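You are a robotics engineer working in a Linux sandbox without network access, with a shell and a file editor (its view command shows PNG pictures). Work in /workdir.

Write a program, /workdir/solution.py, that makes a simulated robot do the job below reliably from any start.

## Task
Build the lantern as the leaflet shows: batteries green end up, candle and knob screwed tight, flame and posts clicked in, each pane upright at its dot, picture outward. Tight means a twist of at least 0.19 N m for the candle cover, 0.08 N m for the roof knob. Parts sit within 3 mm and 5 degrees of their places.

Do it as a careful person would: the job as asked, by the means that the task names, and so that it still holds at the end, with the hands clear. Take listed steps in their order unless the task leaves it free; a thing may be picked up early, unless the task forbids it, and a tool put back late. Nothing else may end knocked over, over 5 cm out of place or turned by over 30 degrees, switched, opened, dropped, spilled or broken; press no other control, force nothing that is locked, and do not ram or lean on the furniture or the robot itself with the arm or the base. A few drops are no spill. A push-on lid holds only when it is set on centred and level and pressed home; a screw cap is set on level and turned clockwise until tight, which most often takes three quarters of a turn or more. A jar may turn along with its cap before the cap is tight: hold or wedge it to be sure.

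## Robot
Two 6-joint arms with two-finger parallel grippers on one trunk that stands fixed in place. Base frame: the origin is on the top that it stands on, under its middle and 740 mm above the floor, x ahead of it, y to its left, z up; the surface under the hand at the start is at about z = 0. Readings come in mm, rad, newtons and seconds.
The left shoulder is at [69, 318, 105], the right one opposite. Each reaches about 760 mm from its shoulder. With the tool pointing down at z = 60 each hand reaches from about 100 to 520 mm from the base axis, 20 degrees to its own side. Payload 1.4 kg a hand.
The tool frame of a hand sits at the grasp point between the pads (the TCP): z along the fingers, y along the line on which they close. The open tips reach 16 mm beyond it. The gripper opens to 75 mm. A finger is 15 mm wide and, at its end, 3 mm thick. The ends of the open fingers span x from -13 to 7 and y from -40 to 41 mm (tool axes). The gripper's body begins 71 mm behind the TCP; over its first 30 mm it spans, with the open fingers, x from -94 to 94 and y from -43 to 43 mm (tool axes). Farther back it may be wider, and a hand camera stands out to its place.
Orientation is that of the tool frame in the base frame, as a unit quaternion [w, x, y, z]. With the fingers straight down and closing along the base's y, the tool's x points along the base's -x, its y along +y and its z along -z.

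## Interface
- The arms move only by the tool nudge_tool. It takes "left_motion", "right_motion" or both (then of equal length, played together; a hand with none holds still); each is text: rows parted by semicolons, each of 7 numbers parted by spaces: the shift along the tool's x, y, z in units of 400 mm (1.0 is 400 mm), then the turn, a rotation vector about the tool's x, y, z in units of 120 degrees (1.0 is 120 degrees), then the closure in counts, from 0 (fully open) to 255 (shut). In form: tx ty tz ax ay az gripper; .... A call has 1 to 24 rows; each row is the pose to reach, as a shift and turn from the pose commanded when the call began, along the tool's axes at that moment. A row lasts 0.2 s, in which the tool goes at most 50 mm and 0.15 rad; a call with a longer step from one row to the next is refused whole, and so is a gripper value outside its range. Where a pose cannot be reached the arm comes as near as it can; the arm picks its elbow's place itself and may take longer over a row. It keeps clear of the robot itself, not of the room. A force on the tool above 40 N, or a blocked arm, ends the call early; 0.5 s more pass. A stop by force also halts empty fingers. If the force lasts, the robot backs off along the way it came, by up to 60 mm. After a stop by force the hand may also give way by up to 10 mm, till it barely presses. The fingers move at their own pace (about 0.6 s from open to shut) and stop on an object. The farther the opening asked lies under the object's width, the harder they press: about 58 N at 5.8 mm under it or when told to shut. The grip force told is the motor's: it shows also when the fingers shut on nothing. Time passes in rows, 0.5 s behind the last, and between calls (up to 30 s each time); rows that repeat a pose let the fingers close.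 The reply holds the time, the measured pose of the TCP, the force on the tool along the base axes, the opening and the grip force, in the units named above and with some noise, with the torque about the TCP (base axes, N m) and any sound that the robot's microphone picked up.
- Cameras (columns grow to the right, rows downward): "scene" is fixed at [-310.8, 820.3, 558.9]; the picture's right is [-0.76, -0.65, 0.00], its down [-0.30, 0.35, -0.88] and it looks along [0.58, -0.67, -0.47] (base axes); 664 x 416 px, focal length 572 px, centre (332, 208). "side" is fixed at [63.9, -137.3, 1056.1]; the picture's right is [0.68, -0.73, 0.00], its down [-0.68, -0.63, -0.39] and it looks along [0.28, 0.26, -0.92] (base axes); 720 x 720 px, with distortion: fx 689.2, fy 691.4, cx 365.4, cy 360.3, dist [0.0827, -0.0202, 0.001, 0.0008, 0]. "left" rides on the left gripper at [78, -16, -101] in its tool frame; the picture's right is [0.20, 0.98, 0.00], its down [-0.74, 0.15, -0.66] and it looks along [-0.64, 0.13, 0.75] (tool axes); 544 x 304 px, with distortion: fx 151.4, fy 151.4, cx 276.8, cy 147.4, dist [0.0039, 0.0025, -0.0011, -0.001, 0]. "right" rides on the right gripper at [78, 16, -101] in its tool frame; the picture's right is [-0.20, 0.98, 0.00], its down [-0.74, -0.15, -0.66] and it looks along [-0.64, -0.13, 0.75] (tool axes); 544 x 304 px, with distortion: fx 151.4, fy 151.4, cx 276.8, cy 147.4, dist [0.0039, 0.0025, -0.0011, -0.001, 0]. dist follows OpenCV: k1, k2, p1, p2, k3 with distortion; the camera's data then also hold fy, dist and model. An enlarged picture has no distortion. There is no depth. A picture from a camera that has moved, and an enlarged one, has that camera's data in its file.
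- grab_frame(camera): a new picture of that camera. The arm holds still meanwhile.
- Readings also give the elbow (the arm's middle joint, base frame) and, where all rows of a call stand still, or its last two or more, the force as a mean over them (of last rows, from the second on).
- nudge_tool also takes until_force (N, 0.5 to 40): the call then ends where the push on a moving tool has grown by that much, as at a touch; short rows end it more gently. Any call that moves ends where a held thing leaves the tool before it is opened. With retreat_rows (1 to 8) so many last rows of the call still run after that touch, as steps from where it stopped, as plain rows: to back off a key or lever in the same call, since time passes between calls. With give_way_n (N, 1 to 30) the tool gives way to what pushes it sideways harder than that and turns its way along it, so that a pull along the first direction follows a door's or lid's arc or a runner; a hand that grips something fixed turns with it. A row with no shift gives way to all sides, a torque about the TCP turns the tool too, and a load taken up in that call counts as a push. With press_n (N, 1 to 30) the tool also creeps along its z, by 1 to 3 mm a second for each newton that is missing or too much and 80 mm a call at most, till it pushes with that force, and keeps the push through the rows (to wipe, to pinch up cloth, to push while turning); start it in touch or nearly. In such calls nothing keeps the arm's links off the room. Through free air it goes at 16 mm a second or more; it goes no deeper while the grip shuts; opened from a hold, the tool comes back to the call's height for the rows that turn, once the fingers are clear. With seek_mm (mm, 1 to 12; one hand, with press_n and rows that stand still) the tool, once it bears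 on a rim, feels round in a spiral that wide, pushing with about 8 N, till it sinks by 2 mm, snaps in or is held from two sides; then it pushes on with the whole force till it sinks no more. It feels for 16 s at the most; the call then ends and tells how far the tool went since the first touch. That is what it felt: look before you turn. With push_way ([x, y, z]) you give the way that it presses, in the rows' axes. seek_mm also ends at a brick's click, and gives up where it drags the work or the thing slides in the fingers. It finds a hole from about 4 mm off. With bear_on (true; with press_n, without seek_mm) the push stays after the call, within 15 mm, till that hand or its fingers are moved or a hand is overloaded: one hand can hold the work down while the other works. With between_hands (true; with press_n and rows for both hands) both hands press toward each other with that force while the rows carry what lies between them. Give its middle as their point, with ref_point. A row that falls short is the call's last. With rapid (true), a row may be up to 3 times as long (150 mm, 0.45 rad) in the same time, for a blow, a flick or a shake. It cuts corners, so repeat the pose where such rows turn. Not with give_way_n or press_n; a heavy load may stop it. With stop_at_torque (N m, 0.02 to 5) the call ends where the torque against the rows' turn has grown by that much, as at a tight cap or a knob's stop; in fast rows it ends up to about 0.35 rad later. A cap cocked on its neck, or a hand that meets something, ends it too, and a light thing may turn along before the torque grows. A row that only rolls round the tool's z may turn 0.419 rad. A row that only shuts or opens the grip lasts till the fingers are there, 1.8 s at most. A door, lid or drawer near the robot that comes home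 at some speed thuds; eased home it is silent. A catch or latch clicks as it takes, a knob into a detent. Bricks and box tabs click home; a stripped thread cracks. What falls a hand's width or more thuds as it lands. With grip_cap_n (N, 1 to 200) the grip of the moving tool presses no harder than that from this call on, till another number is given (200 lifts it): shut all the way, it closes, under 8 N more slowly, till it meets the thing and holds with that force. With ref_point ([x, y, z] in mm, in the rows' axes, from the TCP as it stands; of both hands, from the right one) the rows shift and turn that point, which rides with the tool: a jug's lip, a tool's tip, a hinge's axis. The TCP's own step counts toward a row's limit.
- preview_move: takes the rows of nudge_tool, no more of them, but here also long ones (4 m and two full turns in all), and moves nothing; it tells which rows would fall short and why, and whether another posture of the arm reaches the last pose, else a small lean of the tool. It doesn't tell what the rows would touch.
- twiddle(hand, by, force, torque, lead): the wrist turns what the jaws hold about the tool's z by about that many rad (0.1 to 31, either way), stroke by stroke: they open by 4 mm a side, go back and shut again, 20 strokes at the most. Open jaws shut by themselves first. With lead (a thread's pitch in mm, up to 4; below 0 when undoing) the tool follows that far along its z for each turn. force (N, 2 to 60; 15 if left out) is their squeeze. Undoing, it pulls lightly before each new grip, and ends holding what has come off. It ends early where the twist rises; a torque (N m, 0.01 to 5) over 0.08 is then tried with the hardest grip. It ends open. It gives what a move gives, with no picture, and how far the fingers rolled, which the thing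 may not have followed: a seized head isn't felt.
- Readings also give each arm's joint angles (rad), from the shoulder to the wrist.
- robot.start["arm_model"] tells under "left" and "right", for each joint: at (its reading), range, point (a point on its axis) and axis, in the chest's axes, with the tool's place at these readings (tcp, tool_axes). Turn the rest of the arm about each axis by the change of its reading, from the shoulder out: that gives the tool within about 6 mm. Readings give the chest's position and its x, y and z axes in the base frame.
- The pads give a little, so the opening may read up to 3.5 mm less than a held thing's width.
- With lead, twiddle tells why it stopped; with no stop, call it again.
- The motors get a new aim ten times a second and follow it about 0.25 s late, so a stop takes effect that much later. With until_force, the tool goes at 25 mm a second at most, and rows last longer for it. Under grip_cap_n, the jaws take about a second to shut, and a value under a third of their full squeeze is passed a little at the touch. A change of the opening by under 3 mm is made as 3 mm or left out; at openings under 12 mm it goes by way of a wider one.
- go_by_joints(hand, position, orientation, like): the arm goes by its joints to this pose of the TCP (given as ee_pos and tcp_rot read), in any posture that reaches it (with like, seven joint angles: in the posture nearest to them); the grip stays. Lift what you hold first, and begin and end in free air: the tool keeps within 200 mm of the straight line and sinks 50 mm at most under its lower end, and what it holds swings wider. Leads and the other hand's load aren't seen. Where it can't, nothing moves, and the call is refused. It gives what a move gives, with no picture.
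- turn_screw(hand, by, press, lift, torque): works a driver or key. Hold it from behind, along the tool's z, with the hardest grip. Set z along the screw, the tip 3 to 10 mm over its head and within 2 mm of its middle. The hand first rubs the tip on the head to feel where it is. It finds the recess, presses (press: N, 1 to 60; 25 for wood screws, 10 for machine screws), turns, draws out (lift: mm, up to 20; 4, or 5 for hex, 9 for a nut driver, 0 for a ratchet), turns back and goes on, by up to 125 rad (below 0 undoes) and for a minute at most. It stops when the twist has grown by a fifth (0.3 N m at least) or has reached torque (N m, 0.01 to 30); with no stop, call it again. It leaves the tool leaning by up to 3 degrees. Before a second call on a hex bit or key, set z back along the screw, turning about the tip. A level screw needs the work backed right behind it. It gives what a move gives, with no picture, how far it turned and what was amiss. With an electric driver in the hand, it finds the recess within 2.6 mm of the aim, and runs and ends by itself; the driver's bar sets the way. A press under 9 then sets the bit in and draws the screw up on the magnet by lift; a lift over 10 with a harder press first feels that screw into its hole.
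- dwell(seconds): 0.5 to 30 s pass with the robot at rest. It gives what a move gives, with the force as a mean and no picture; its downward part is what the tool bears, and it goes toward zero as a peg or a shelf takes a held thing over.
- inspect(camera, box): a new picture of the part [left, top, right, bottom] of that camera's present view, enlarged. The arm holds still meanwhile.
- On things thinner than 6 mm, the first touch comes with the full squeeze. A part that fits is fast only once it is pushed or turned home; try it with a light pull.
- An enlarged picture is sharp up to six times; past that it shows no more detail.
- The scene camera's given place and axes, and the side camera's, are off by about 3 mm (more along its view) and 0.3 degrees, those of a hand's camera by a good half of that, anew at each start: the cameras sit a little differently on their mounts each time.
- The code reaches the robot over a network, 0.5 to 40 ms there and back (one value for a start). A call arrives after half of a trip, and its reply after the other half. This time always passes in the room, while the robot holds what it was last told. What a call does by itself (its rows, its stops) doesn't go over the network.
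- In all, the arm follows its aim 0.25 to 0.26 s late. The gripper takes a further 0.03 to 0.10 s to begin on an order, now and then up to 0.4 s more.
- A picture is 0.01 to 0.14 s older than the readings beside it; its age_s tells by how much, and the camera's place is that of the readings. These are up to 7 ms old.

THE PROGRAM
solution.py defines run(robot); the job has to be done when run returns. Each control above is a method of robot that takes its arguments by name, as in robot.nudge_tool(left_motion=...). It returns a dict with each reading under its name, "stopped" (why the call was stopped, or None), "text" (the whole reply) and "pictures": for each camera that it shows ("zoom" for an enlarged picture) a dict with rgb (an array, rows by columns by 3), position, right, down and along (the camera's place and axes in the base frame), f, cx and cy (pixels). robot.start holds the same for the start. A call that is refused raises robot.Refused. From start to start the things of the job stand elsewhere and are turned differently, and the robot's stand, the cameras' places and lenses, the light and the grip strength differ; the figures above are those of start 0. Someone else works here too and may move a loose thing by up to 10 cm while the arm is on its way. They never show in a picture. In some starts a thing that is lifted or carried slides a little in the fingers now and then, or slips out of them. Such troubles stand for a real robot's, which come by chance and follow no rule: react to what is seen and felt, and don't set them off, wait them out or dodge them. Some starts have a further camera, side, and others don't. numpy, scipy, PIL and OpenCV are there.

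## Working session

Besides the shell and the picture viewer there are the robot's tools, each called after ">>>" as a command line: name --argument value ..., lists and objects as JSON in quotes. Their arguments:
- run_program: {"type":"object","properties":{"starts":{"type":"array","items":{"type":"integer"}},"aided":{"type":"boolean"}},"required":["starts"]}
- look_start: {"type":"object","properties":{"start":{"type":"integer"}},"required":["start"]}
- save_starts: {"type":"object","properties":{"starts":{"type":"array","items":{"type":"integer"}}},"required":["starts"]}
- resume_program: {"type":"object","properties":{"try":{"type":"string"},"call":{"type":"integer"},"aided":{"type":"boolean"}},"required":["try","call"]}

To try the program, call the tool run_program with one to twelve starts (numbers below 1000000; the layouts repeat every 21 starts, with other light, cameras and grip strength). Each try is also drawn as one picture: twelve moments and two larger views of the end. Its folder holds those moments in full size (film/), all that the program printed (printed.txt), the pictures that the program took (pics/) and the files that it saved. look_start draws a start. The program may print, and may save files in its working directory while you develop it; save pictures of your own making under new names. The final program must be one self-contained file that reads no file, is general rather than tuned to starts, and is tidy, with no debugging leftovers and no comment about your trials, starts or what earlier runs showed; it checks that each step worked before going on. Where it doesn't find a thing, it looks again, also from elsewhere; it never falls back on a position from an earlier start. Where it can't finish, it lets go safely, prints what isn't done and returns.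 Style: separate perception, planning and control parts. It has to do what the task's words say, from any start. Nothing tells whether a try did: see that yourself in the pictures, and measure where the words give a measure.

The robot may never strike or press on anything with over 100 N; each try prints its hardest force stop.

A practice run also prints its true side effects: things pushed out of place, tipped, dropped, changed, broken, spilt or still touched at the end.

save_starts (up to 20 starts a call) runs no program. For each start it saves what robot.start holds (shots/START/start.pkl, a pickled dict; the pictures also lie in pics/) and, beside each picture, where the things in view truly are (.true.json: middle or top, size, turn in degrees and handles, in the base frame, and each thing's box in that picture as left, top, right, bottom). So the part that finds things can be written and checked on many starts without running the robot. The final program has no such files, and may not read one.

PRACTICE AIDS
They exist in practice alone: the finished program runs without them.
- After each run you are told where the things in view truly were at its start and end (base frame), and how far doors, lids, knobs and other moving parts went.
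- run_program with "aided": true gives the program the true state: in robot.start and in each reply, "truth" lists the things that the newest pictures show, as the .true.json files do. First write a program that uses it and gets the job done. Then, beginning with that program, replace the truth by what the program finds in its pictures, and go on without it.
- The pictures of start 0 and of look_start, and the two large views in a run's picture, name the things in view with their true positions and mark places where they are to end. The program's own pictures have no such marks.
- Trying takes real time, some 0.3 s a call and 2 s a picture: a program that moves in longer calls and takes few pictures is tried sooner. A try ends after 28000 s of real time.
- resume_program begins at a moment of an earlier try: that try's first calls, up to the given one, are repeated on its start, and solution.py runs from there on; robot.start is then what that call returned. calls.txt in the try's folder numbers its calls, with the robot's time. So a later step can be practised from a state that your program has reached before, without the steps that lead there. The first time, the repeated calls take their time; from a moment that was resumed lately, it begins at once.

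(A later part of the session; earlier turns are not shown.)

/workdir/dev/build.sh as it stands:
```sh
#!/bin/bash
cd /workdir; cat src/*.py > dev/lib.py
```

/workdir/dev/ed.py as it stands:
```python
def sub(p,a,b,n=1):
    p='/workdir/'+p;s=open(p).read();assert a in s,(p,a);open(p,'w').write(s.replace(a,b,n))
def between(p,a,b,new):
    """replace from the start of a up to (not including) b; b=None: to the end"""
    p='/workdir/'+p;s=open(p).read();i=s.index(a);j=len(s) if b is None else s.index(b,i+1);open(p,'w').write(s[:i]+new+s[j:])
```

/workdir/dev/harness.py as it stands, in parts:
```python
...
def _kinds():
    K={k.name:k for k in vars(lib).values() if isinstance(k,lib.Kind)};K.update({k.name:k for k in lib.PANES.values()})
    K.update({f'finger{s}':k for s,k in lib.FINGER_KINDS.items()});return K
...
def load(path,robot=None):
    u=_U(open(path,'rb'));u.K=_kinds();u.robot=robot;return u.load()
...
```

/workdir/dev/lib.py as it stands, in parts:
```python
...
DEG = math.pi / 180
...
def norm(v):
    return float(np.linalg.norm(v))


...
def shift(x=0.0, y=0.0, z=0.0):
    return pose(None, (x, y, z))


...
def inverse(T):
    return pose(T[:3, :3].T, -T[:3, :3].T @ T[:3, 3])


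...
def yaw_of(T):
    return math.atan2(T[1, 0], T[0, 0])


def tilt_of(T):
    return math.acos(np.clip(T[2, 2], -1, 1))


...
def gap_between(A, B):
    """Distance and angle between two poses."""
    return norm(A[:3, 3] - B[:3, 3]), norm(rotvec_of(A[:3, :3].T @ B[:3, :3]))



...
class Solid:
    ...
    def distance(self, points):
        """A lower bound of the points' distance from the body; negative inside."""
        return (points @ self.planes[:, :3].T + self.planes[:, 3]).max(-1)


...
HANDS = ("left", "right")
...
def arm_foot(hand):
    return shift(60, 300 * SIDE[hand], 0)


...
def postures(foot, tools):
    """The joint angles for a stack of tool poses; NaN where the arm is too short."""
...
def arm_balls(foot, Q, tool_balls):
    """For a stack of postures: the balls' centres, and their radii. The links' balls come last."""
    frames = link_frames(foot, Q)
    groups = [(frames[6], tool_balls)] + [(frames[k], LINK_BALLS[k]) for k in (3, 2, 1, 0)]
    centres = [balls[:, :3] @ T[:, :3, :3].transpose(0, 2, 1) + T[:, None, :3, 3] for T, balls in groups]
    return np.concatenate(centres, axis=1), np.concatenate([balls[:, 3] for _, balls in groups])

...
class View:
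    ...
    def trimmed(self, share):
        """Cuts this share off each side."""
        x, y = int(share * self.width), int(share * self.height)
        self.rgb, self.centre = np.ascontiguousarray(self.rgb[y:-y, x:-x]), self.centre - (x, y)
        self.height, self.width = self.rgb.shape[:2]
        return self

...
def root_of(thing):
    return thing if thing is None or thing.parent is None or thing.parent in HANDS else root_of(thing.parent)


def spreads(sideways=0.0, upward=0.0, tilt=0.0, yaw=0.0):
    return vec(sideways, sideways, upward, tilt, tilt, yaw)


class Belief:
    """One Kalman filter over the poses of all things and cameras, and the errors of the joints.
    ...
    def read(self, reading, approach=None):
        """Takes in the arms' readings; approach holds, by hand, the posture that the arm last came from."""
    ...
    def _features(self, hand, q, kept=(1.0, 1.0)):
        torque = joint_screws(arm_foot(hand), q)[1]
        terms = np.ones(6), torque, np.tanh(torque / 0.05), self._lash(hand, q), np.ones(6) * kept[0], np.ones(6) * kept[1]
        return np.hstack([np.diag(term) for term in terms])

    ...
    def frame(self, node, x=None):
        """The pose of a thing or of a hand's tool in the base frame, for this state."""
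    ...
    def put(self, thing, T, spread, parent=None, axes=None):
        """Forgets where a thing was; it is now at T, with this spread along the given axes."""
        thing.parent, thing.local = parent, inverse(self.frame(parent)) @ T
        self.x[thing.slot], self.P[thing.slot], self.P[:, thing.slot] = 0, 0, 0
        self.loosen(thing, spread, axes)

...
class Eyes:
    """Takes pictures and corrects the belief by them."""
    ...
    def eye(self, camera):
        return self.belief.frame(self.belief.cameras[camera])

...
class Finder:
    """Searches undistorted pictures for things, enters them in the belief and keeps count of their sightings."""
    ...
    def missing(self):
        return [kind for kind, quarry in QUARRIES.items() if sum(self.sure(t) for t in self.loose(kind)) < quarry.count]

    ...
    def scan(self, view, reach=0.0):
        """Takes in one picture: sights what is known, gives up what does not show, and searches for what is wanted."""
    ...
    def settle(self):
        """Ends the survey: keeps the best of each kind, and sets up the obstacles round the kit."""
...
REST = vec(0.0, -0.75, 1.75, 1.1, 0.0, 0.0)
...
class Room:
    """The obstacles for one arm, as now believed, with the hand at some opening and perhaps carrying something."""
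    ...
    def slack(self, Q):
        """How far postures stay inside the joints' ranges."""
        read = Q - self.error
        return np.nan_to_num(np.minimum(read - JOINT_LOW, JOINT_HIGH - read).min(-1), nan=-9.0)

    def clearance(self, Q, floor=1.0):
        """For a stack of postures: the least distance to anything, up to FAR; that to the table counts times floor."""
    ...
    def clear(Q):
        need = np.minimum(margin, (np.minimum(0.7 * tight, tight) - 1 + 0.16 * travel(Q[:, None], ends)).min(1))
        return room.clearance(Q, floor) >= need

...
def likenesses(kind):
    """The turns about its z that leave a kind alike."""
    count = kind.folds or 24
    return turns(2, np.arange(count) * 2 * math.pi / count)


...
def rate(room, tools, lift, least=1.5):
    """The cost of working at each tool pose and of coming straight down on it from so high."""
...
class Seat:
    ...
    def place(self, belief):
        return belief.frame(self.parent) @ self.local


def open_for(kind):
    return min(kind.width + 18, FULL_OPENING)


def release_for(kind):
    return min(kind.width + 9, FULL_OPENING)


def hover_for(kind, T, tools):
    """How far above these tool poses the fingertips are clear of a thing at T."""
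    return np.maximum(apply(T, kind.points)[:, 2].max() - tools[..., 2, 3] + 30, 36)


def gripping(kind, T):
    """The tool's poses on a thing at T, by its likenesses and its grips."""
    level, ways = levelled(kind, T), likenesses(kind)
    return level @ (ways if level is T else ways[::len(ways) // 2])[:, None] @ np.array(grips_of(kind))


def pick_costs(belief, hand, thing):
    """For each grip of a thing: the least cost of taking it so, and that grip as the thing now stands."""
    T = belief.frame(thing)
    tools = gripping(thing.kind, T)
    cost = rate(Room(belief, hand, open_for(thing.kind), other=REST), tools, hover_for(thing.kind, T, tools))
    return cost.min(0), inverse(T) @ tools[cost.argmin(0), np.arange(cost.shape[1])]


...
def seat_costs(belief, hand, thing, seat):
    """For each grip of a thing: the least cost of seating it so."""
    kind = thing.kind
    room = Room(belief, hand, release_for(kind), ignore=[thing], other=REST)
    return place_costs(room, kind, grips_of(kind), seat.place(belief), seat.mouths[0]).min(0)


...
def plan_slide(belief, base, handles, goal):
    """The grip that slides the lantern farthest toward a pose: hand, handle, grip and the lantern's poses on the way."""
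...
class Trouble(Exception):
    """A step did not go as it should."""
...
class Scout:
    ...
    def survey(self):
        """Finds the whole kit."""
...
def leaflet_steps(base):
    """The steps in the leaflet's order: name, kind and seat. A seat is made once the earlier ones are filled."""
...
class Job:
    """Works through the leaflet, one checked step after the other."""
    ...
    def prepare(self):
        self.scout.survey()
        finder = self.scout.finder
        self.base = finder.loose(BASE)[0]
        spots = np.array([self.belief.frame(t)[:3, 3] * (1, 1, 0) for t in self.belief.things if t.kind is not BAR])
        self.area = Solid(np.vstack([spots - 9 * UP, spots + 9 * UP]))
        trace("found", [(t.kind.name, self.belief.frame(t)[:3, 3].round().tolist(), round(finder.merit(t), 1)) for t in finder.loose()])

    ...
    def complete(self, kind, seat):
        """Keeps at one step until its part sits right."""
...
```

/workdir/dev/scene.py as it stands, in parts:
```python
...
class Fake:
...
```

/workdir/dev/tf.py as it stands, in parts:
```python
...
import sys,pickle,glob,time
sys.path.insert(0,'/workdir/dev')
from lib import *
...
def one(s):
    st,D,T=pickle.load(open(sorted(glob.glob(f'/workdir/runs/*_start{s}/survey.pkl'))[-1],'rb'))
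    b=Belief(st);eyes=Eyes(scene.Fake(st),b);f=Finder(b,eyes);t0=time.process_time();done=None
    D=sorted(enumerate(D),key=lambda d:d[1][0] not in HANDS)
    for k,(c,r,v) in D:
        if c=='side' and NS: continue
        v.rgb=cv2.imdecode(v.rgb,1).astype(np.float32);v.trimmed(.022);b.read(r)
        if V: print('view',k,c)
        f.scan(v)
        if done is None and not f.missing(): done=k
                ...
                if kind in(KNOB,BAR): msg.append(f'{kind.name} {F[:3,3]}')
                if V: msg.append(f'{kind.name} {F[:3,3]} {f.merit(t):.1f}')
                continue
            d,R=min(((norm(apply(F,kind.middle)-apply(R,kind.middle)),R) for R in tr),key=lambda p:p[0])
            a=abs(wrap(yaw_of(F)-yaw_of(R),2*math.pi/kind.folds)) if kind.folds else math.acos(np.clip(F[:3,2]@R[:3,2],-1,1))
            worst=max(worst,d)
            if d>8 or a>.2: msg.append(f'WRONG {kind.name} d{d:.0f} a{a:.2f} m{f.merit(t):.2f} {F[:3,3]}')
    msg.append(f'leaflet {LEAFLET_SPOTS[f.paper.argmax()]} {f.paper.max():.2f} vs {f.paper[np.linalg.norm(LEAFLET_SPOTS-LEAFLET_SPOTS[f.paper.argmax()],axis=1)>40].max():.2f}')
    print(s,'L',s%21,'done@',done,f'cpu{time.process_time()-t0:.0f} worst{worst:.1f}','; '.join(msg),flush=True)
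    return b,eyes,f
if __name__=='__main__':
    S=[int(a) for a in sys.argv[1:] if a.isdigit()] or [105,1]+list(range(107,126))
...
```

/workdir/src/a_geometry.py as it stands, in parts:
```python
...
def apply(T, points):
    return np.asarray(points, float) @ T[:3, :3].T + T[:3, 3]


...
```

```bash
cd /workdir && grep -h " w [0-9.]* [2-9][0-9]\." runs/0{18,19,20,21,25,26,27}*/log.txt | awk '{for(i=1;i<=NF;i++) if($i=="w") print $(i+1)}' | sort -n | uniq -c | tr '\n' ' ' | tr -s ' '; echo
cat > dev/tp.py <<'E'
"""offline: survey -> plan the whole job with a teleporting worker"""
import sys,pickle,glob,time,os
sys.path.insert(0,'/workdir/dev')
from lib import *
import lib,scene,harness as H
np.set_printoptions(precision=0,suppress=True,linewidth=200)
lib.Eyes.fit=H._fit;lib.Eyes.study=H._study
def state(s):
    p=f'/workdir/dev/cache/{s}.pkl'
    if os.path.exists(p): return H.load(p)
    lib.trace=lambda *a:0
    st,D,T=pickle.load(open(sorted(glob.glob(f'/workdir/runs/*_start{s}/survey.pkl'))[-1],'rb'))
    b=Belief(st);eyes=Eyes(scene.Fake(st),b);f=Finder(b,eyes)
    for c,r,v in sorted(D,key=lambda d:d[0] not in HANDS):
        v.rgb=cv2.imdecode(v.rgb,1).astype(np.float32);v.trimmed(.022);b.read(r);f.scan(v)
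    print(s,'missing',[k.name for k in f.missing()])
    f.settle();eyes.robot=None
    os.makedirs('/workdir/dev/cache',exist_ok=True)
    with open(p,'wb') as o: P=H._P(o);P.K=H._kinds();P.dump((b,f))
    return b,f
class W(Worker):
    def pick(s,t,h,g): s.belief.put(t,s.belief.frame(h)@inverse(g),spreads(),h)
    def insert(s,t,seat):
        b,h=s.belief,t.parent
        room=Room(b,h,release_for(t.kind),ignore=[t],other=REST)
        c=rate(room,seat.place(b)@likenesses(t.kind)@inverse(t.local),seat.mouths[0]+10,least=-3)
        seat.local=seat.local@likenesses(t.kind)[c.argmin()]
        b.put(t,seat.place(b),spreads(),seat.parent);seat.occupant=t;seat.fast=True
    def set_down(s,t,p): s.belief.put(t,p,spreads());OUT.append('STOP')
    def slide(s,base,handles,goal):
        b=s.belief
        for _ in range(5):
            d,a=gap_between(b.frame(base),goal)
            if d<10 and a<.12: return
            hand,handle,grip,path=plan_slide(b,base,handles,goal)
            if hand is None: break
            OUT.append(f'SLIDE({d:.0f},{a/DEG:.0f})');base.local=path[-1]
        raise Trouble('cannot slide')
OUT=[]
def one(s):
    b,f=state(s);OUT.clear();t0=time.process_time()
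    for h in HANDS: b.q[h]=REST.copy();b.features[h]=b._features(h,REST)
    def tr(*a):
        if a[0]=='plan': OUT.append(f'{a[1][:3]}{a[3][0].upper()}{a[2]:.1f}')
        if a[0]=='detour': OUT.append(f'[{a[1]:.1f},{a[2]:.1f}]')
        if a[0]=='TROUBLE': OUT.append('!!'+a[2])
    lib.trace=tr
    j=Job.__new__(Job);j.belief=b;j.worker=W(b,None,None);j.scout=type('S',(),dict(finder=f,survey=lambda s:0))()
    def mend(t,seat): raise KeyError
    j.mend=mend;j.prepare()
    for j.doing,kind,seat in leaflet_steps(j.base):
        if not any(t.kind is kind and root_of(t) is not j.base for t in b.things): OUT.append('none');continue
        try: j.complete(kind,seat)
        except KeyError:
            t=next(t for t in b.things if t.kind is kind and root_of(t) is not j.base);b.put(t,seat.place(b),spreads(),seat.parent);seat.occupant=t
    print(s,'L',s%21,f'cpu{time.process_time()-t0:.0f}',' '.join(OUT),flush=True)
if __name__=='__main__':
    S=[int(a) for a in sys.argv[1:] if a.isdigit()] or [105,1]+list(range(107,126))
    import multiprocessing as mp
    with mp.Pool(2) as p: p.map(one,S,1)
E
mkdir -p /tmp/w && cd /tmp/w && OMP_NUM_THREADS=1 timeout 570 python3 /workdir/dev/tp.py 2>&1 | cut -c1-400
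```

```text
 1 0.0 51 2.0 1 2.2 57 11.0 7 12.5 1 12.6 1 12.8 19 13.0 2 13.1 179 15.2 2 15.4 3 21.4 1 21.5 1 21.6 10 22.3 20 22.6 4 22.7 46 22.8 5 22.9 10 25.0 10 33.4 5 56.5 14 56.6 4 56.8 12 56.9 25 57.0 11 57.1 
105 missing []
105 L 0 cpu4 batL0.1 batL0.8 batR0.5 canL0.1 flaL6.8 [7.3,10.2] posL0.1 posL0.2 posL0.1 posL0.3 girLinf [1.2,inf] SLIDE(3,105) girL0.2 fisLinf [1.1,inf] SLIDE(0,90) fisL0.2 floLinf [1.0,inf] SLIDE(0,90) floL0.1 butLinf [2.2,inf] SLIDE(67,75) butL0.6 topL0.2 rooL0.5 knoL4.3 [4.8,8.0]
1 missing []
1 L 1 cpu3 batL0.1 batL0.5 batL0.8 canL0.2 flaLinf [inf,10.1] STOP flaR5.9 [6.4,9.8] posL0.2 posL0.1 posL0.2 posL0.3 girLinf [2.1,inf] SLIDE(33,150) SLIDE(0,9) girL0.6 fisLinf [1.2,inf] SLIDE(0,75) fisL0.4 floLinf [1.3,inf] SLIDE(0,90) SLIDE(0,14) floL0.4 butLinf [2.5,inf] SLIDE(0,90) SLIDE(0,14) butL1.6 topR0.2 rooL0.6 knoR4.8 [5.3,8.2]
107 missing []
107 L 2 cpu4 batL0.1 batR0.5 batL0.7 canL0.1 flaLinf [inf,10.3] STOP flaR5.9 [6.4,9.7] posL0.1 posL0.1 posL0.2 posL0.2 girLinf [1.5,inf] SLIDE(6,90) girL0.5 fisLinf [1.3,inf] SLIDE(0,90) fisL0.4 floLinf [1.2,inf] SLIDE(0,90) SLIDE(0,9) floL0.3 butLinf [2.5,inf] SLIDE(0,90) SLIDE(0,9) butL1.6 topR0.2 rooL0.6 knoL4.5 [5.0,8.1]
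108 missing ['knob']
108 L 3 cpu4 batL0.1 batL0.3 batL0.5 canL0.1 flaLinf [inf,10.0] STOP flaR5.9 [6.4,9.7] posL0.1 posL0.2 posL0.2 posL0.3 girL3.4 [3.4,inf] SLIDE(15,150) girL2.1 fisLinf [1.3,inf] SLIDE(0,90) fisL0.4 floLinf [1.1,inf] SLIDE(0,60) floL0.3 butLinf [3.5,inf] SLIDE(0,60) butL2.8 [3.3,inf] topL0.3 rooL0.5 knoL4.3 [4.8,8.0]
110 missing []
110 L 5 cpu2 batL0.1 batL0.5 batL0.5 canL0.1 flaL6.5 [7.0,10.3] posL0.1 posL0.1 posL0.2 posL0.2 girLinf [1.6,inf] SLIDE(30,105) girL0.3 fisLinf [1.1,inf] SLIDE(0,75) fisL0.3 floLinf [1.1,inf] SLIDE(0,90) floL0.2 butLinf [1.4,inf] SLIDE(0,90) butL0.5 topL0.2 rooL0.7 knoLinf [inf,inf] !!Trouble('no way to bring the knob to its seat')
109 missing []
109 L 4 cpu2 batR0.1 batR0.4 batR0.9 canR0.1 flaR6.3 [6.8,10.2] posL0.1 posL0.2 posL0.1 posL0.1 girL0.3 fisLinf [2.3,inf] SLIDE(108,60) fisL0.3 floLinf [1.1,inf] SLIDE(0,90) floL0.3 butLinf [1.1,inf] SLIDE(0,90) butL0.2 topR0.1 rooR0.5 knoR4.4 [4.9,8.0]
112 missing ['knob']
112 L 7 cpu2 batL0.1 batL0.9 batR0.6 canL0.1 flaR6.2 [6.7,10.1] posL0.1 posL0.1 posL0.1 posL0.2 girLinf [1.4,inf] SLIDE(26,90) girL0.3 fisLinf [1.1,inf] SLIDE(0,90) fisL0.2 floLinf [1.1,inf] SLIDE(0,90) floL0.2 butLinf [1.2,inf] SLIDE(0,90) butL0.3 topL0.1 rooL0.6 none
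111 missing []
113 missing []
113 L 8 cpu3 batR0.1 batR0.8 batR0.3 canR0.1 flaLinf [inf,inf] !!Trouble('no way to bring the flame to its seat') posL0.2 posL0.2 posL0.2 posR1.4 girLinf [2.0,inf] SLIDE(36,135) girR0.5 fisLinf [1.8,inf] SLIDE(0,60) fisL1.1 floLinf [1.3,inf] SLIDE(0,135) floR0.2 butLinf [1.2,inf] SLIDE(0,45) butL0.5 topR0.1 rooR0.3 knoR4.2 [4.7,7.9]
115 missing []
115 L 10 cpu2 batR0.1 batR0.6 batR0.5 canR0.1 flaLinf [inf,inf] !!Trouble('no way to bring the flame to its seat') posL0.1 posL0.1 posL0.1 posL0.1 girL0.4 fisLinf [3.2,inf] SLIDE(9,120) fisL2.0 floLinf [inf,inf] !!Trouble('no way to bring the flower pane to its seat') butL0.3 topR0.1 rooL0.3 knoR4.3 [4.8,8.0]
114 missing []
116 missing []
116 L 11 cpu4 batL0.1 batL0.3 batL0.7 canL0.1 flaLinf [inf,10.4] STOP flaL6.3 [6.8,10.3] posL0.1 posL0.1 posL0.1 posL0.1 girL4.1 [2.3,inf] SLIDE(40,120) girL0.8 fisLinf [1.1,inf] SLIDE(0,60) fisL0.4 floL2.5 [0.9,inf] SLIDE(0,30) floL0.3 butL2.5 topR0.2 rooL0.5 knoL4.0 [4.5,7.7]
117 missing []
117 L 12 cpu4 batL0.1 batL0.4 batL0.7 canL0.1 flaLinf [inf,11.8] STOP flaR5.9 [6.4,9.8] posL0.1 posL0.1 posL0.2 posL0.1 girLinf [inf,inf] !!Trouble('no way to bring the giraffe pane to its seat') fisLinf [1.6,inf] SLIDE(30,105) fisL0.3 floLinf [1.4,inf] SLIDE(0,90) floL0.5 butLinf [3.4,inf] SLIDE(0,60) butL2.7 [3.2,inf] topR0.2 rooL0.4 knoL4.4 [4.9,8.1]
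118 missing []
118 L 13 cpu4 batL0.1 batL0.7 batR0.6 canL0.1 flaLinf [inf,11.2] STOP flaR6.4 [6.9,10.3] posL0.2 posL0.1 posL0.1 posL0.1 girLinf [2.6,inf] SLIDE(10,60) girL1.7 fisLinf [1.4,inf] SLIDE(0,90) fisL0.5 floLinf [1.4,inf] SLIDE(0,90) SLIDE(0,14) floL0.5 butLinf [3.9,inf] SLIDE(30,75) butL2.8 [3.2,inf] topL0.1 rooL0.5 knoL4.4 [4.9,8.1]
119 missing []
119 L 14 cpu4 batL0.1 batL1.0 batR0.8 canL0.1 flaLinf [inf,10.1] STOP flaR6.0 [6.5,9.8] posL0.1 posL0.1 posL0.1 posL0.2 girLinf [4.8,inf] SLIDE(14,120) girL3.7 [4.2,inf] fisLinf [1.6,inf] SLIDE(0,90) fisL0.7 floLinf [1.4,inf] SLIDE(0,75) SLIDE(0,18) floL0.6 butLinf [3.3,inf] SLIDE(0,90) butL2.5 [2.8,inf] topL0.2 rooL1.0 knoL4.8 [5.3,8.5]
120 missing []
120 L 15 cpu2 batR0.1 batR0.5 batLinf [inf,inf] !!Trouble('no way to bring the battery to its seat') canR0.1 flaR6.9 [7.4,10.1] posL0.2 posL0.2 posL0.2 posL0.2 girL0.7 fisLinf [2.6,inf] SLIDE(8,60) fisL1.7 floLinf [7.1,inf] SLIDE(75,120) SLIDE(0,31) floL5.2 [5.7,inf] butLinf [1.3,inf] SLIDE(0,60) butL0.5 topR0.1 rooR0.4 knoR4.9 [4.9,9.5]
122 missing []
122 L 17 cpu3 batR0.1 batR0.3 batR0.6 canR0.1 flaR6.6 [7.1,10.5] posL0.2 posR0.2 posR0.3 posL0.3 girR2.5 fisLinf [1.6,inf] SLIDE(57,15) fisL0.5 floLinf [1.6,inf] SLIDE(19,150) SLIDE(0,91) SLIDE(0,14) floR0.2 butLinf [1.5,inf] SLIDE(30,45) butL0.5 topR0.1 rooR0.8 knoR4.2 [4.7,8.0]
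121 missing []
123 missing []
123 L 18 cpu4 batL0.1 batL0.7 batR1.3 canL0.1 flaL8.4 [8.9,10.1] posL0.2 posL0.2 posL0.7 posL0.2 girLinf [2.0,inf] SLIDE(22,60) girL1.0 fisLinf [inf,inf] !!Trouble('no way to bring the fish pane to its seat') floL4.8 [4.6,inf] SLIDE(0,15) floL4.0 [4.5,inf] butLinf [2.7,inf] SLIDE(0,60) SLIDE(0,21) SLIDE(0,9) butL1.9 topR0.1 rooL0.5 knoR4.4 [4.9,8.1]
124 missing []
125 missing []
125 L 20 cpu4 batL0.1 batL0.7 batR0.5 canL0.2 flaLinf [inf,9.9] STOP flaR5.9 [6.4,9.7] posL0.1 posL0.1 posL0.1 posL0.1 girL3.1 [1.7,inf] SLIDE(0,30) girL1.0 fisLinf [1.5,inf] SLIDE(17,90) fisL0.4 floL2.5 [1.1,inf] SLIDE(0,30) floL0.4 butL2.1 topR0.3 rooL0.5 knoR4.9 [5.4,7.7]
multiprocessing.pool.RemoteTraceback: 
"""
Traceback (most recent call last):
  File "/workdir/dev/tp.py", line 53, in one
    try: j.complete(kind,seat)
         ~~~~~~~~~~^^^^^^^^^^^
  File "/workdir/dev/lib.py", line 2686, in complete
    self.advance(kind, seat, len(troubles))
    ~~~~~~~~~~~~^^^^^^^^^^^^^^^^^^^^^^^^^^^
  File "/workdir/dev/lib.py", line 2711, in advance
    trace("plan", kind.name, round(cost, 2), hand, round(math.acos(-grip[2, 2]) / DEG), grip[:3, 3])
                                                         ~~~~~~~~~^^^^^^^^^^^^^
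ValueError: math domain error
"""

The above exception was the direct cause of the following exception:

Traceback (most recent call last):
  File "/workdir/dev/tp.py", line 60, in <module>
    with mp.Pool(2) as p: p.map(one,S,1)
                          ~~~~~^^^^^^^^^
ValueError: math domain error
```

```bash
cd /workdir && sed -i 's/round(math.acos(-grip\[2, 2\]) \/ DEG)/round(180 - tilt_of(grip) \/ DEG)/' src/m_job.py && bash dev/build.sh && python3 - <<'E'
import sys;sys.path.insert(0,'/workdir/dev')
from ed import *
sub('dev/tp.py',"    def mend(t,seat): raise KeyError\n","""    def mend(t,seat):
        th=[x for x in b.things if x.kind is kind and root_of(x) is not j.base][0]
        OUT.append(f'at{b.frame(th)[:3,3]} pick{[round(pick_costs(b,h,th)[0].min(),1) for h in HANDS]} seat{[round(seat_costs(b,h,th,seat).min(),1) for h in HANDS]}'.replace('np.float64',''))
        top(b,f'/workdir/view/top{s}.png',th)
        if HOOK: HOOK(j,th,seat)
        raise KeyError
""")
sub('dev/tp.py',"OUT=[]\n","""OUT=[];HOOK=None
def top(b,path,mark=None):
    im=np.full((400,720,3),255,np.uint8);px=lambda P:np.column_stack([360-P[:,1]/2,380-P[:,0]/2]).astype(np.int32)
    for s in b.fixtures: cv2.polylines(im,[cv2.convexHull(px(s.corners))],True,(160,160,160))
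    for t in b.things:
        for s in t.kind.shape.solids: cv2.polylines(im,[cv2.convexHull(px(apply(b.frame(t),s.corners)))],True,(0,0,255) if t is mark else (0,0,0))
    for h in HANDS: cv2.circle(im,tuple(px(arm_foot(h)[None,:3,3])[0].tolist()),26,(255,0,0))
    cv2.putText(im,path[-10:],(5,390),0,.6,(0,0,0));cv2.imwrite(path,im)
""")
E
cd /tmp/w; OMP_NUM_THREADS=1 timeout 570 python3 /workdir/dev/tp.py 110 113 115 117 120 123 111 114 121 124 2>&1 | sed 's/ [a-z]*[LR][0-9]\.[0-9]//g' | cut -c1-330; cd /workdir; python3 -c "
import cv2,numpy as np,glob
ims=[cv2.imread(p) for p in sorted(glob.glob('view/top1*.png'))];ims+=[ims[0]*0]*(len(ims)%2)
cv2.imwrite('view/m.png',np.vstack([np.hstack(ims[i:i+2]) for i in range(0,len(ims),2)]))"
```

```text
110 L 5 cpu2 [7.0,10.3] girLinf [1.6,inf] SLIDE(30,105) fisLinf [1.1,inf] SLIDE(0,75) floLinf [1.1,inf] SLIDE(0,90) butLinf [1.4,inf] SLIDE(0,90) knoLinf [inf,inf] !!Trouble('no way to bring the knob to its seat') at[239.  31.   0.] pick[(inf), (inf)] seat[(2.1), (inf)]
113 L 8 cpu3 flaLinf [inf,inf] !!Trouble('no way to bring the flame to its seat') at[ 123. -319.    6.] pick[(inf), (inf)] seat[(2.1), (0.9)] girLinf [2.0,inf] SLIDE(36,135) fisLinf [1.8,inf] SLIDE(0,60) floLinf [1.3,inf] SLIDE(0,135) butLinf [1.2,inf] SLIDE(0,45) [4.7,7.9]
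115 L 10 cpu2 flaLinf [inf,inf] !!Trouble('no way to bring the flame to its seat') at[ 494. -196.    6.] pick[(inf), (inf)] seat[(1.3), (1.4)] fisLinf [3.2,inf] SLIDE(9,120) floLinf [inf,inf] !!Trouble('no way to bring the flower pane to its seat') at[241. 301.   5.] pick[(1.9), (inf)] seat[(inf), (inf)] [4.8,8.0]
120 L 15 cpu3 batLinf [inf,inf] !!Trouble('no way to bring the battery to its seat') at[ 131. -321.   -0.] pick[(inf), (inf)] seat[(0.8), (0.7)] [7.4,10.1] fisLinf [2.6,inf] SLIDE(8,60) floLinf [7.1,inf] SLIDE(75,120) SLIDE(0,31) [5.7,inf] butLinf [1.3,inf] SLIDE(0,60) [4.9,9.5]
117 L 12 cpu4 flaLinf [inf,11.8] STOP [6.4,9.8] girLinf [inf,inf] !!Trouble('no way to bring the giraffe pane to its seat') at[200. 289.   5.] pick[(inf), (inf)] seat[(0.5), (inf)] fisLinf [1.6,inf] SLIDE(30,105) floLinf [1.4,inf] SLIDE(0,90) butLinf [3.4,inf] SLIDE(0,60) [3.2,inf] [4.9,8.1]
123 L 18 cpu3 [8.9,10.1] girLinf [2.0,inf] SLIDE(22,60) fisLinf [inf,inf] !!Trouble('no way to bring the fish pane to its seat') at[329. 467.   5.] pick[(inf), (inf)] seat[(inf), (0.3)] [4.6,inf] SLIDE(0,15) [4.5,inf] butLinf [2.7,inf] SLIDE(0,60) SLIDE(0,21) SLIDE(0,9) [4.9,8.1]
111 L 6 cpu3 [6.8,10.1] girLinf [1.7,inf] SLIDE(1,75) fisLinf [1.2,inf] SLIDE(0,90) floLinf [1.1,inf] SLIDE(0,90) butLinf [1.2,inf] SLIDE(0,90) [4.9,8.1]
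114 L 9 cpu3 flaLinf [inf,10.7] STOP [7.0,10.5] girLinf [2.2,inf] SLIDE(29,90) fisLinf [1.4,inf] SLIDE(0,75) floLinf [1.3,inf] SLIDE(0,135) SLIDE(0,14) butLinf [1.2,inf] SLIDE(0,45) [4.9,8.1]
121 L 16 cpu4 flaLinf [inf,10.2] STOP [6.5,9.9] girLinf [1.4,inf] SLIDE(22,105) fisLinf [1.1,inf] SLIDE(0,90) floLinf [1.1,inf] SLIDE(0,90) SLIDE(0,27) butLinf [3.9,inf] SLIDE(0,90) SLIDE(0,23) !!Trouble('cannot slide') at[317. 374.   5.] pick[(0.2), (inf)] seat[(0.2), (inf)] [4.8,8.1]
124 L 19 cpu2 flaLinf [inf,inf] !!Trouble('no way to bring the flame to its seat') at[ 268. -220.    4.] pick[(inf), (inf)] seat[(1.0), (1.3)] fisLinf [1.9,inf] SLIDE(3,105) floLinf [2.2,inf] SLIDE(0,60) butLinf [1.1,inf] SLIDE(0,45) [4.8,7.8]
```

View /workdir/view/m.png

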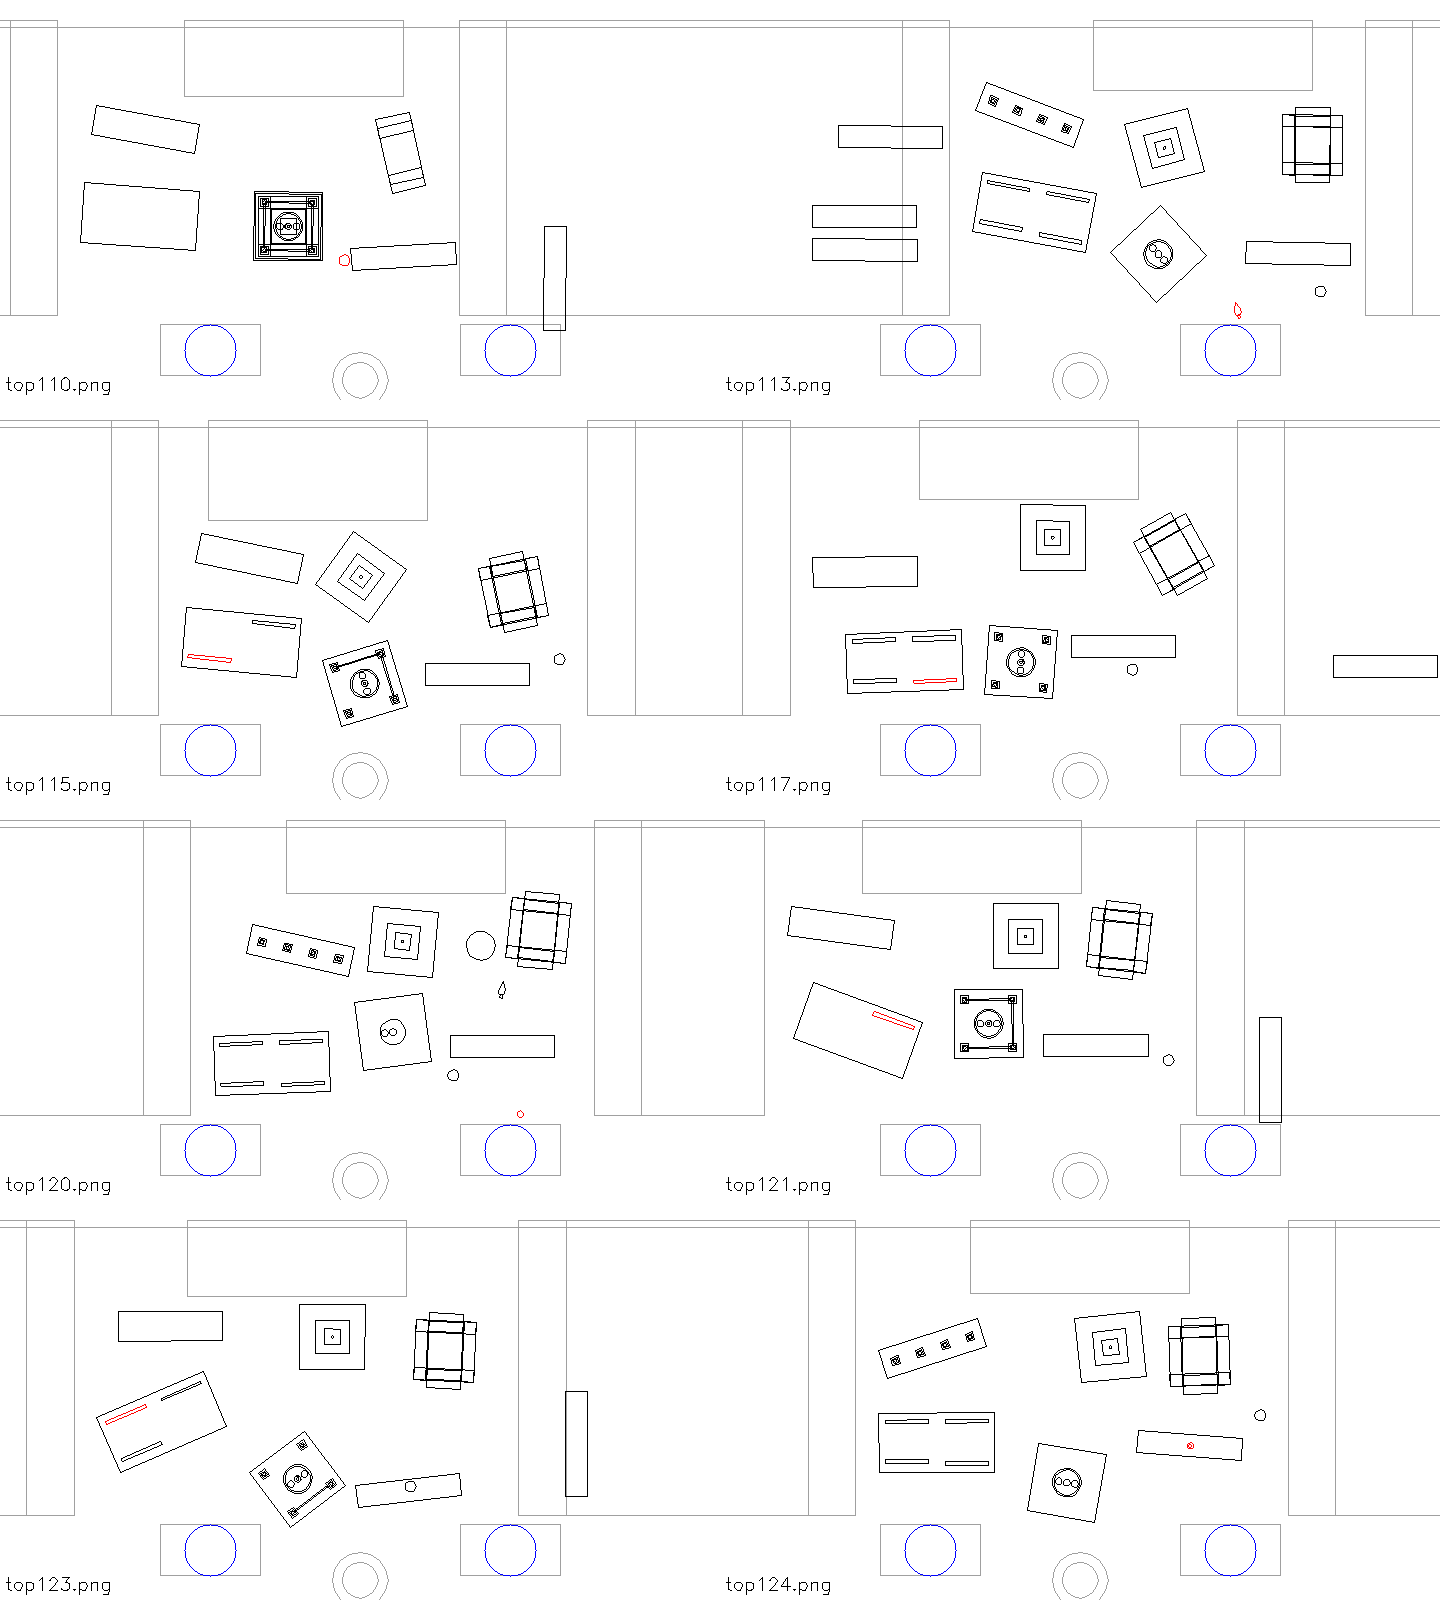

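```bash
cd /tmp/w && cat > /workdir/dev/why.py <<'E'
import sys;sys.path.insert(0,'/workdir/dev')
import tp
from tp import *
np.set_printoptions(precision=2,suppress=True,linewidth=200)
def parts(b,h,room,Q):
    c,r=arm_balls(room.foot,Q[None],room.tool_balls);c=c[0];fixed=3;own=7;tool=len(room.tool_balls)
    out={'self':(np.linalg.norm(c[:tool,None]-c[None,-own:],axis=-1)-r[:tool,None]-r[-own:]).min()+4,'table':(c[:-fixed,2]-r[:-fixed]).min(),'mate':(cdist(c[:-fixed],room.mate[0])-room.mate[1]-r[:-fixed,None]).min()-10}
    for n,T,s in [(f'fix{i}',np.eye(4),s) for i,s in enumerate(b.fixtures)]+[(t.kind.name,b.frame(t),s) for t in b.things for s in t.kind.shape.solids]:
        d=s.distance(apply(inverse(T),c[:-fixed]))-r[:-fixed];k=d.argmin()
        if d[k]<out.get(n,99): out[n]=d[k]
    return {k:round(float(v),1) for k,v in out.items() if v<3}
def hook(j,th,seat):
    b=j.belief;T=b.frame(th);print('==',th.kind.name,T[:3,3],'axis',T[:3,2],'yaw',yaw_of(T)/DEG)
    for h in HANDS:
        room=Room(b,h,open_for(th.kind),other=REST);tools=gripping(th.kind,T).reshape(-1,4,4);lift=hover_for(th.kind,T,tools)
        Q=postures(room.foot,tools);U=postures(room.foot,np.array([shift(0,0,z)@t for z,t in zip(lift,tools)]));sl=np.minimum(room.slack(Q),room.slack(U))
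        gap=np.minimum(room.clearance(np.nan_to_num(Q)),room.clearance(np.nan_to_num(U)));score=np.minimum((sl-.05)*60,gap-1.5)
        for k in np.argsort(-score)[:3]:
            if sl[k]>-1: print(' ',h,f'slack{sl[k]:.2f} gap{gap[k]:.1f} tilt{180-tilt_of(tools[k])/DEG:.0f}',Q[k],parts(b,h,room,Q[k]),parts(b,h,room,U[k]))
tp.HOOK=hook
for s in sys.argv[1:]: tp.one(int(s))
E
OMP_NUM_THREADS=1 python3 /workdir/dev/why.py 110 113 115 117 120 123 124 2>&1 | grep -v "^1[0-9][0-9] L" | cut -c1-220; cd /workdir/dev; python3 -c "
import pickle,glob
from lib import *
st,D,T=pickle.load(open(sorted(glob.glob('/workdir/runs/*_start124/survey.pkl'))[-1],'rb'));print([t for t in T if 'flame' in t['name']])"
```

```text
== knob [239.24  31.05   0.  ] axis [0. 0. 1.] yaw 0.0
  left slack0.85 gap-0.1 tilt22 [-0.94  0.06  2.18  0.54  0.15  0.34] {'roof': 1.0, 'bar': -0.1} {}
  left slack0.80 gap-0.4 tilt22 [-0.92  0.09  2.15  0.6   0.24  0.61] {'roof': 0.7, 'top frame': -0.4, 'bar': 2.5} {'roof': 0.6}
  left slack0.71 gap-0.8 tilt15 [-0.96  0.16  2.05  0.68  0.1   0.33] {'bar': -0.8} {}
  right slack0.15 gap-8.4 tilt36 [1.29 0.56 1.54 1.22 0.61 1.87] {'table': 2.3, 'fix7': -2.2, 'roof': -1.9, 'bar': -8.4} {'fix7': -1.8, 'roof': -2.0}
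  right slack0.47 gap-8.8 tilt36 [1.3  0.45 1.71 0.98 0.63 1.56] {'table': 2.3, 'fix7': -0.4, 'bar': -8.8} {'fix7': -2.8, 'roof': 0.2}
  right slack0.86 gap-10.3 tilt36 [1.19 0.12 2.19 0.24 0.23 0.33] {'table': 2.3, 'fix7': -3.3, 'top frame': 2.6, 'bar': -8.1, 'post': -0.9} {'fix7': 0.2, 'roof': -10.3, 'top frame': -5.1, 'post': -0.9}
== flame [ 123.4  -318.66    6.1 ] axis [0.97 0.24 0.  ] yaw 13.746211710301292
  right slack0.16 gap-32.1 tilt50 [ 0.1   0.52  2.26  1.25  0.11 -0.09] {'self': -0.2, 'table': -32.1, 'base': -8.3, 'bar': -1.4} {'self': -9.8, 'base': -8.3, 'bar': 1.3}
  right slack0.33 gap-38.7 tilt0 [-0.04 -0.57  2.67  1.05  0.01 -0.28] {'self': -31.0} {'self': -38.7}
  right slack0.30 gap-39.6 tilt20 [ 0.05 -0.09  2.52  1.08  0.07 -0.18] {'self': -39.6, 'table': 1.2} {'self': -26.9}
== flame [ 494.38 -196.48    6.1 ] axis [0.99 0.13 0.  ] yaw 7.338282573120804
  right slack-0.97 gap3.0 tilt0 [ 0.23  0.66  1.4   1.1   0.   -3.04] {} {}
== flower pane [241.02 301.36   5.02] axis [ 0.04 -0.01  1.  ] yaw -95.81031739036423
  left slack0.06 gap9.2 tilt16 [-0.02 -0.26  2.18  1.27 -0.28 -1.49] {} {}
  left slack0.06 gap9.2 tilt16 [-0.02 -0.26  2.22  1.22 -0.28 -1.49] {} {}
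  left slack0.06 gap9.2 tilt16 [-0.02 -0.26  2.26  1.18 -0.28 -1.49] {} {}
  right slack0.55 gap-45.6 tilt48 [ 1.21  0.87  1.    0.46 -0.23 -0.14] {'mate': -20.2, 'flower pane': -3.2} {'mate': -45.6}
  right slack0.55 gap-45.7 tilt48 [ 1.21  0.87  0.96  0.5  -0.23 -0.14] {'mate': -28.9, 'flower pane': 1.9} {'mate': -45.7}
  right slack0.55 gap-45.8 tilt48 [ 1.2   0.87  0.92  0.54 -0.23 -0.14] {'mate': -36.8} {'mate': -45.8}
== giraffe pane [200.17 289.45   4.87] axis [-0.04 -0.    1.  ] yaw -87.76270962317629
  left slack0.03 gap9.2 tilt16 [-0.1  -0.6   2.42  1.26  0.27  1.43] {} {}
  left slack0.03 gap9.2 tilt16 [-0.1  -0.6   2.38  1.3   0.27  1.43] {} {}
  left slack0.03 gap9.2 tilt16 [-0.1  -0.6   2.34  1.33  0.27  1.43] {} {}
  right slack0.81 gap-32.6 tilt48 [ 1.28  0.75  1.1   0.47 -0.22 -0.24] {'mate': -19.3, 'post': -8.6} {'mate': -32.6}
  right slack0.81 gap-32.7 tilt48 [ 1.28  0.76  1.13  0.43 -0.22 -0.24] {'mate': -14.2, 'giraffe pane': 1.9, 'post': -8.6} {'mate': -32.7}
  right slack0.80 gap-32.8 tilt48 [ 1.28  0.76  1.16  0.4  -0.22 -0.24] {'mate': -7.8, 'giraffe pane': -3.2, 'post': -11.8} {'mate': -32.8}
== battery [ 131.28 -321.14   -0.12] axis [0. 0. 1.] yaw -0.7362009977470478
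  left slack0.50 gap-49.5 tilt42 [-1.41  1.    0.76  0.66  0.13  0.12] {'mate': -49.5} {'mate': -40.4}
  left slack0.51 gap-55.5 tilt42 [-1.45  0.99  0.77  0.65 -0.07 -0.1 ] {'mate': -55.5, 'fix1': -1.7} {'mate': -50.0, 'fix1': -1.2}
  right slack0.14 gap-11.6 tilt0 [-0.46 -0.64  2.55  1.25  0.01  0.34] {'self': -11.6} {'self': -10.3}
  right slack0.16 gap-16.9 tilt12 [-0.28 -0.89  2.6   1.25  0.06  0.25] {'self': -16.9} {'self': -9.6}
  right slack0.12 gap-19.0 tilt0 [-0.55 -0.66  2.56  1.26  0.01  0.51] {'self': -19.0} {'self': -14.8}
== fish pane [328.84 467.29   5.15] axis [0.03 0.01 1.  ] yaw -67.05047494041847
  left slack0.02 gap8.7 tilt22 [ 0.48  0.27  1.71  1.17 -0.39 -1.48] {} {}
  left slack0.02 gap9.2 tilt22 [ 0.48  0.27  1.68  1.21 -0.39 -1.48] {} {}
  left slack0.02 gap9.2 tilt22 [ 0.48  0.26  1.64  1.24 -0.39 -1.48] {} {}
== flame [ 268.15 -220.35    4.21] axis [ 0.   -0.01  1.  ] yaw -0.8649553700928849
  left slack1.04 gap-2.9 tilt40 [-1.22  0.71  1.36  0.39 -0.08 -0.13] {'bar': -2.9} {}
  left slack1.05 gap-2.9 tilt40 [-1.17  0.71  1.36  0.39  0.11  0.1 ] {'bar': -2.9} {}
  left slack0.97 gap-3.0 tilt40 [-1.13  0.74  1.3   0.46  0.3   0.35] {'bar': -3.0} {}
  right slack0.45 gap-0.5 tilt0 [ 0.58 -0.13  2.32  0.96 -0.01 -1.5 ] {'bar': -0.5} {}
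  right slack0.46 gap-0.5 tilt0 [ 0.19 -0.08  2.28  0.95 -0.01  1.25] {'bar': -0.5} {}
  right slack0.46 gap-0.5 tilt0 [ 0.57 -0.08  2.28  0.95 -0.01 -1.24] {'bar': -0.5} {}
[{'name': 'flame tip', 'centre': [270.0, -221.0, 22.0], 'size': [13.0, 13.0, 34.0], 'yaw': 101.0, 'tilt': 0, 'foot_top_z': [5.0, 39.0]}]
```

>>> look_start --start 113

```text
time_s: 0.0
left_ee_pos: [397.1, 297.2, 113.3]
left_tcp_rot: [-0.012, 0.0, 1.0, -0.002]
left_force: [0.5, 0.4, 0.2]
left_ft_torque: [-0.01, 0.0, -0.02]
left_width: 74.9
left_grip_force: 0.0
left_joint angles: [0.007, 0.45, 0.0, 1.321, 1.395, 1.567, 0.007]
left_elbow: [195.1, 298.9, 343.2]
right_ee_pos: [398.2, -297.2, 120.3]
right_tcp_rot: [-0.014, 0.0, 1.0, 0.002]
right_force: [-0.5, 0.2, 0.4]
right_ft_torque: [-0.01, -0.01, 0.02]
right_width: 74.9
right_grip_force: 0.2
right_joint angles: [0.007, 0.461, 0.0, 1.281, 1.428, 1.567, 0.005]
right_elbow: [197.0, -299.1, 341.9]
chest position: [-0.1, 0.0, 105.1]
chest axes: [[1.0, 0.0, 0.0], [0.0, 1.0, 0.0], [0.0, 0.0, 1.0]]
pictures: runs/028_start113/pics/000_scene.png, runs/028_start113/pics/000_right.png, runs/028_start113/pics/000_left.png, runs/028_start113/pics/000_side.png
```

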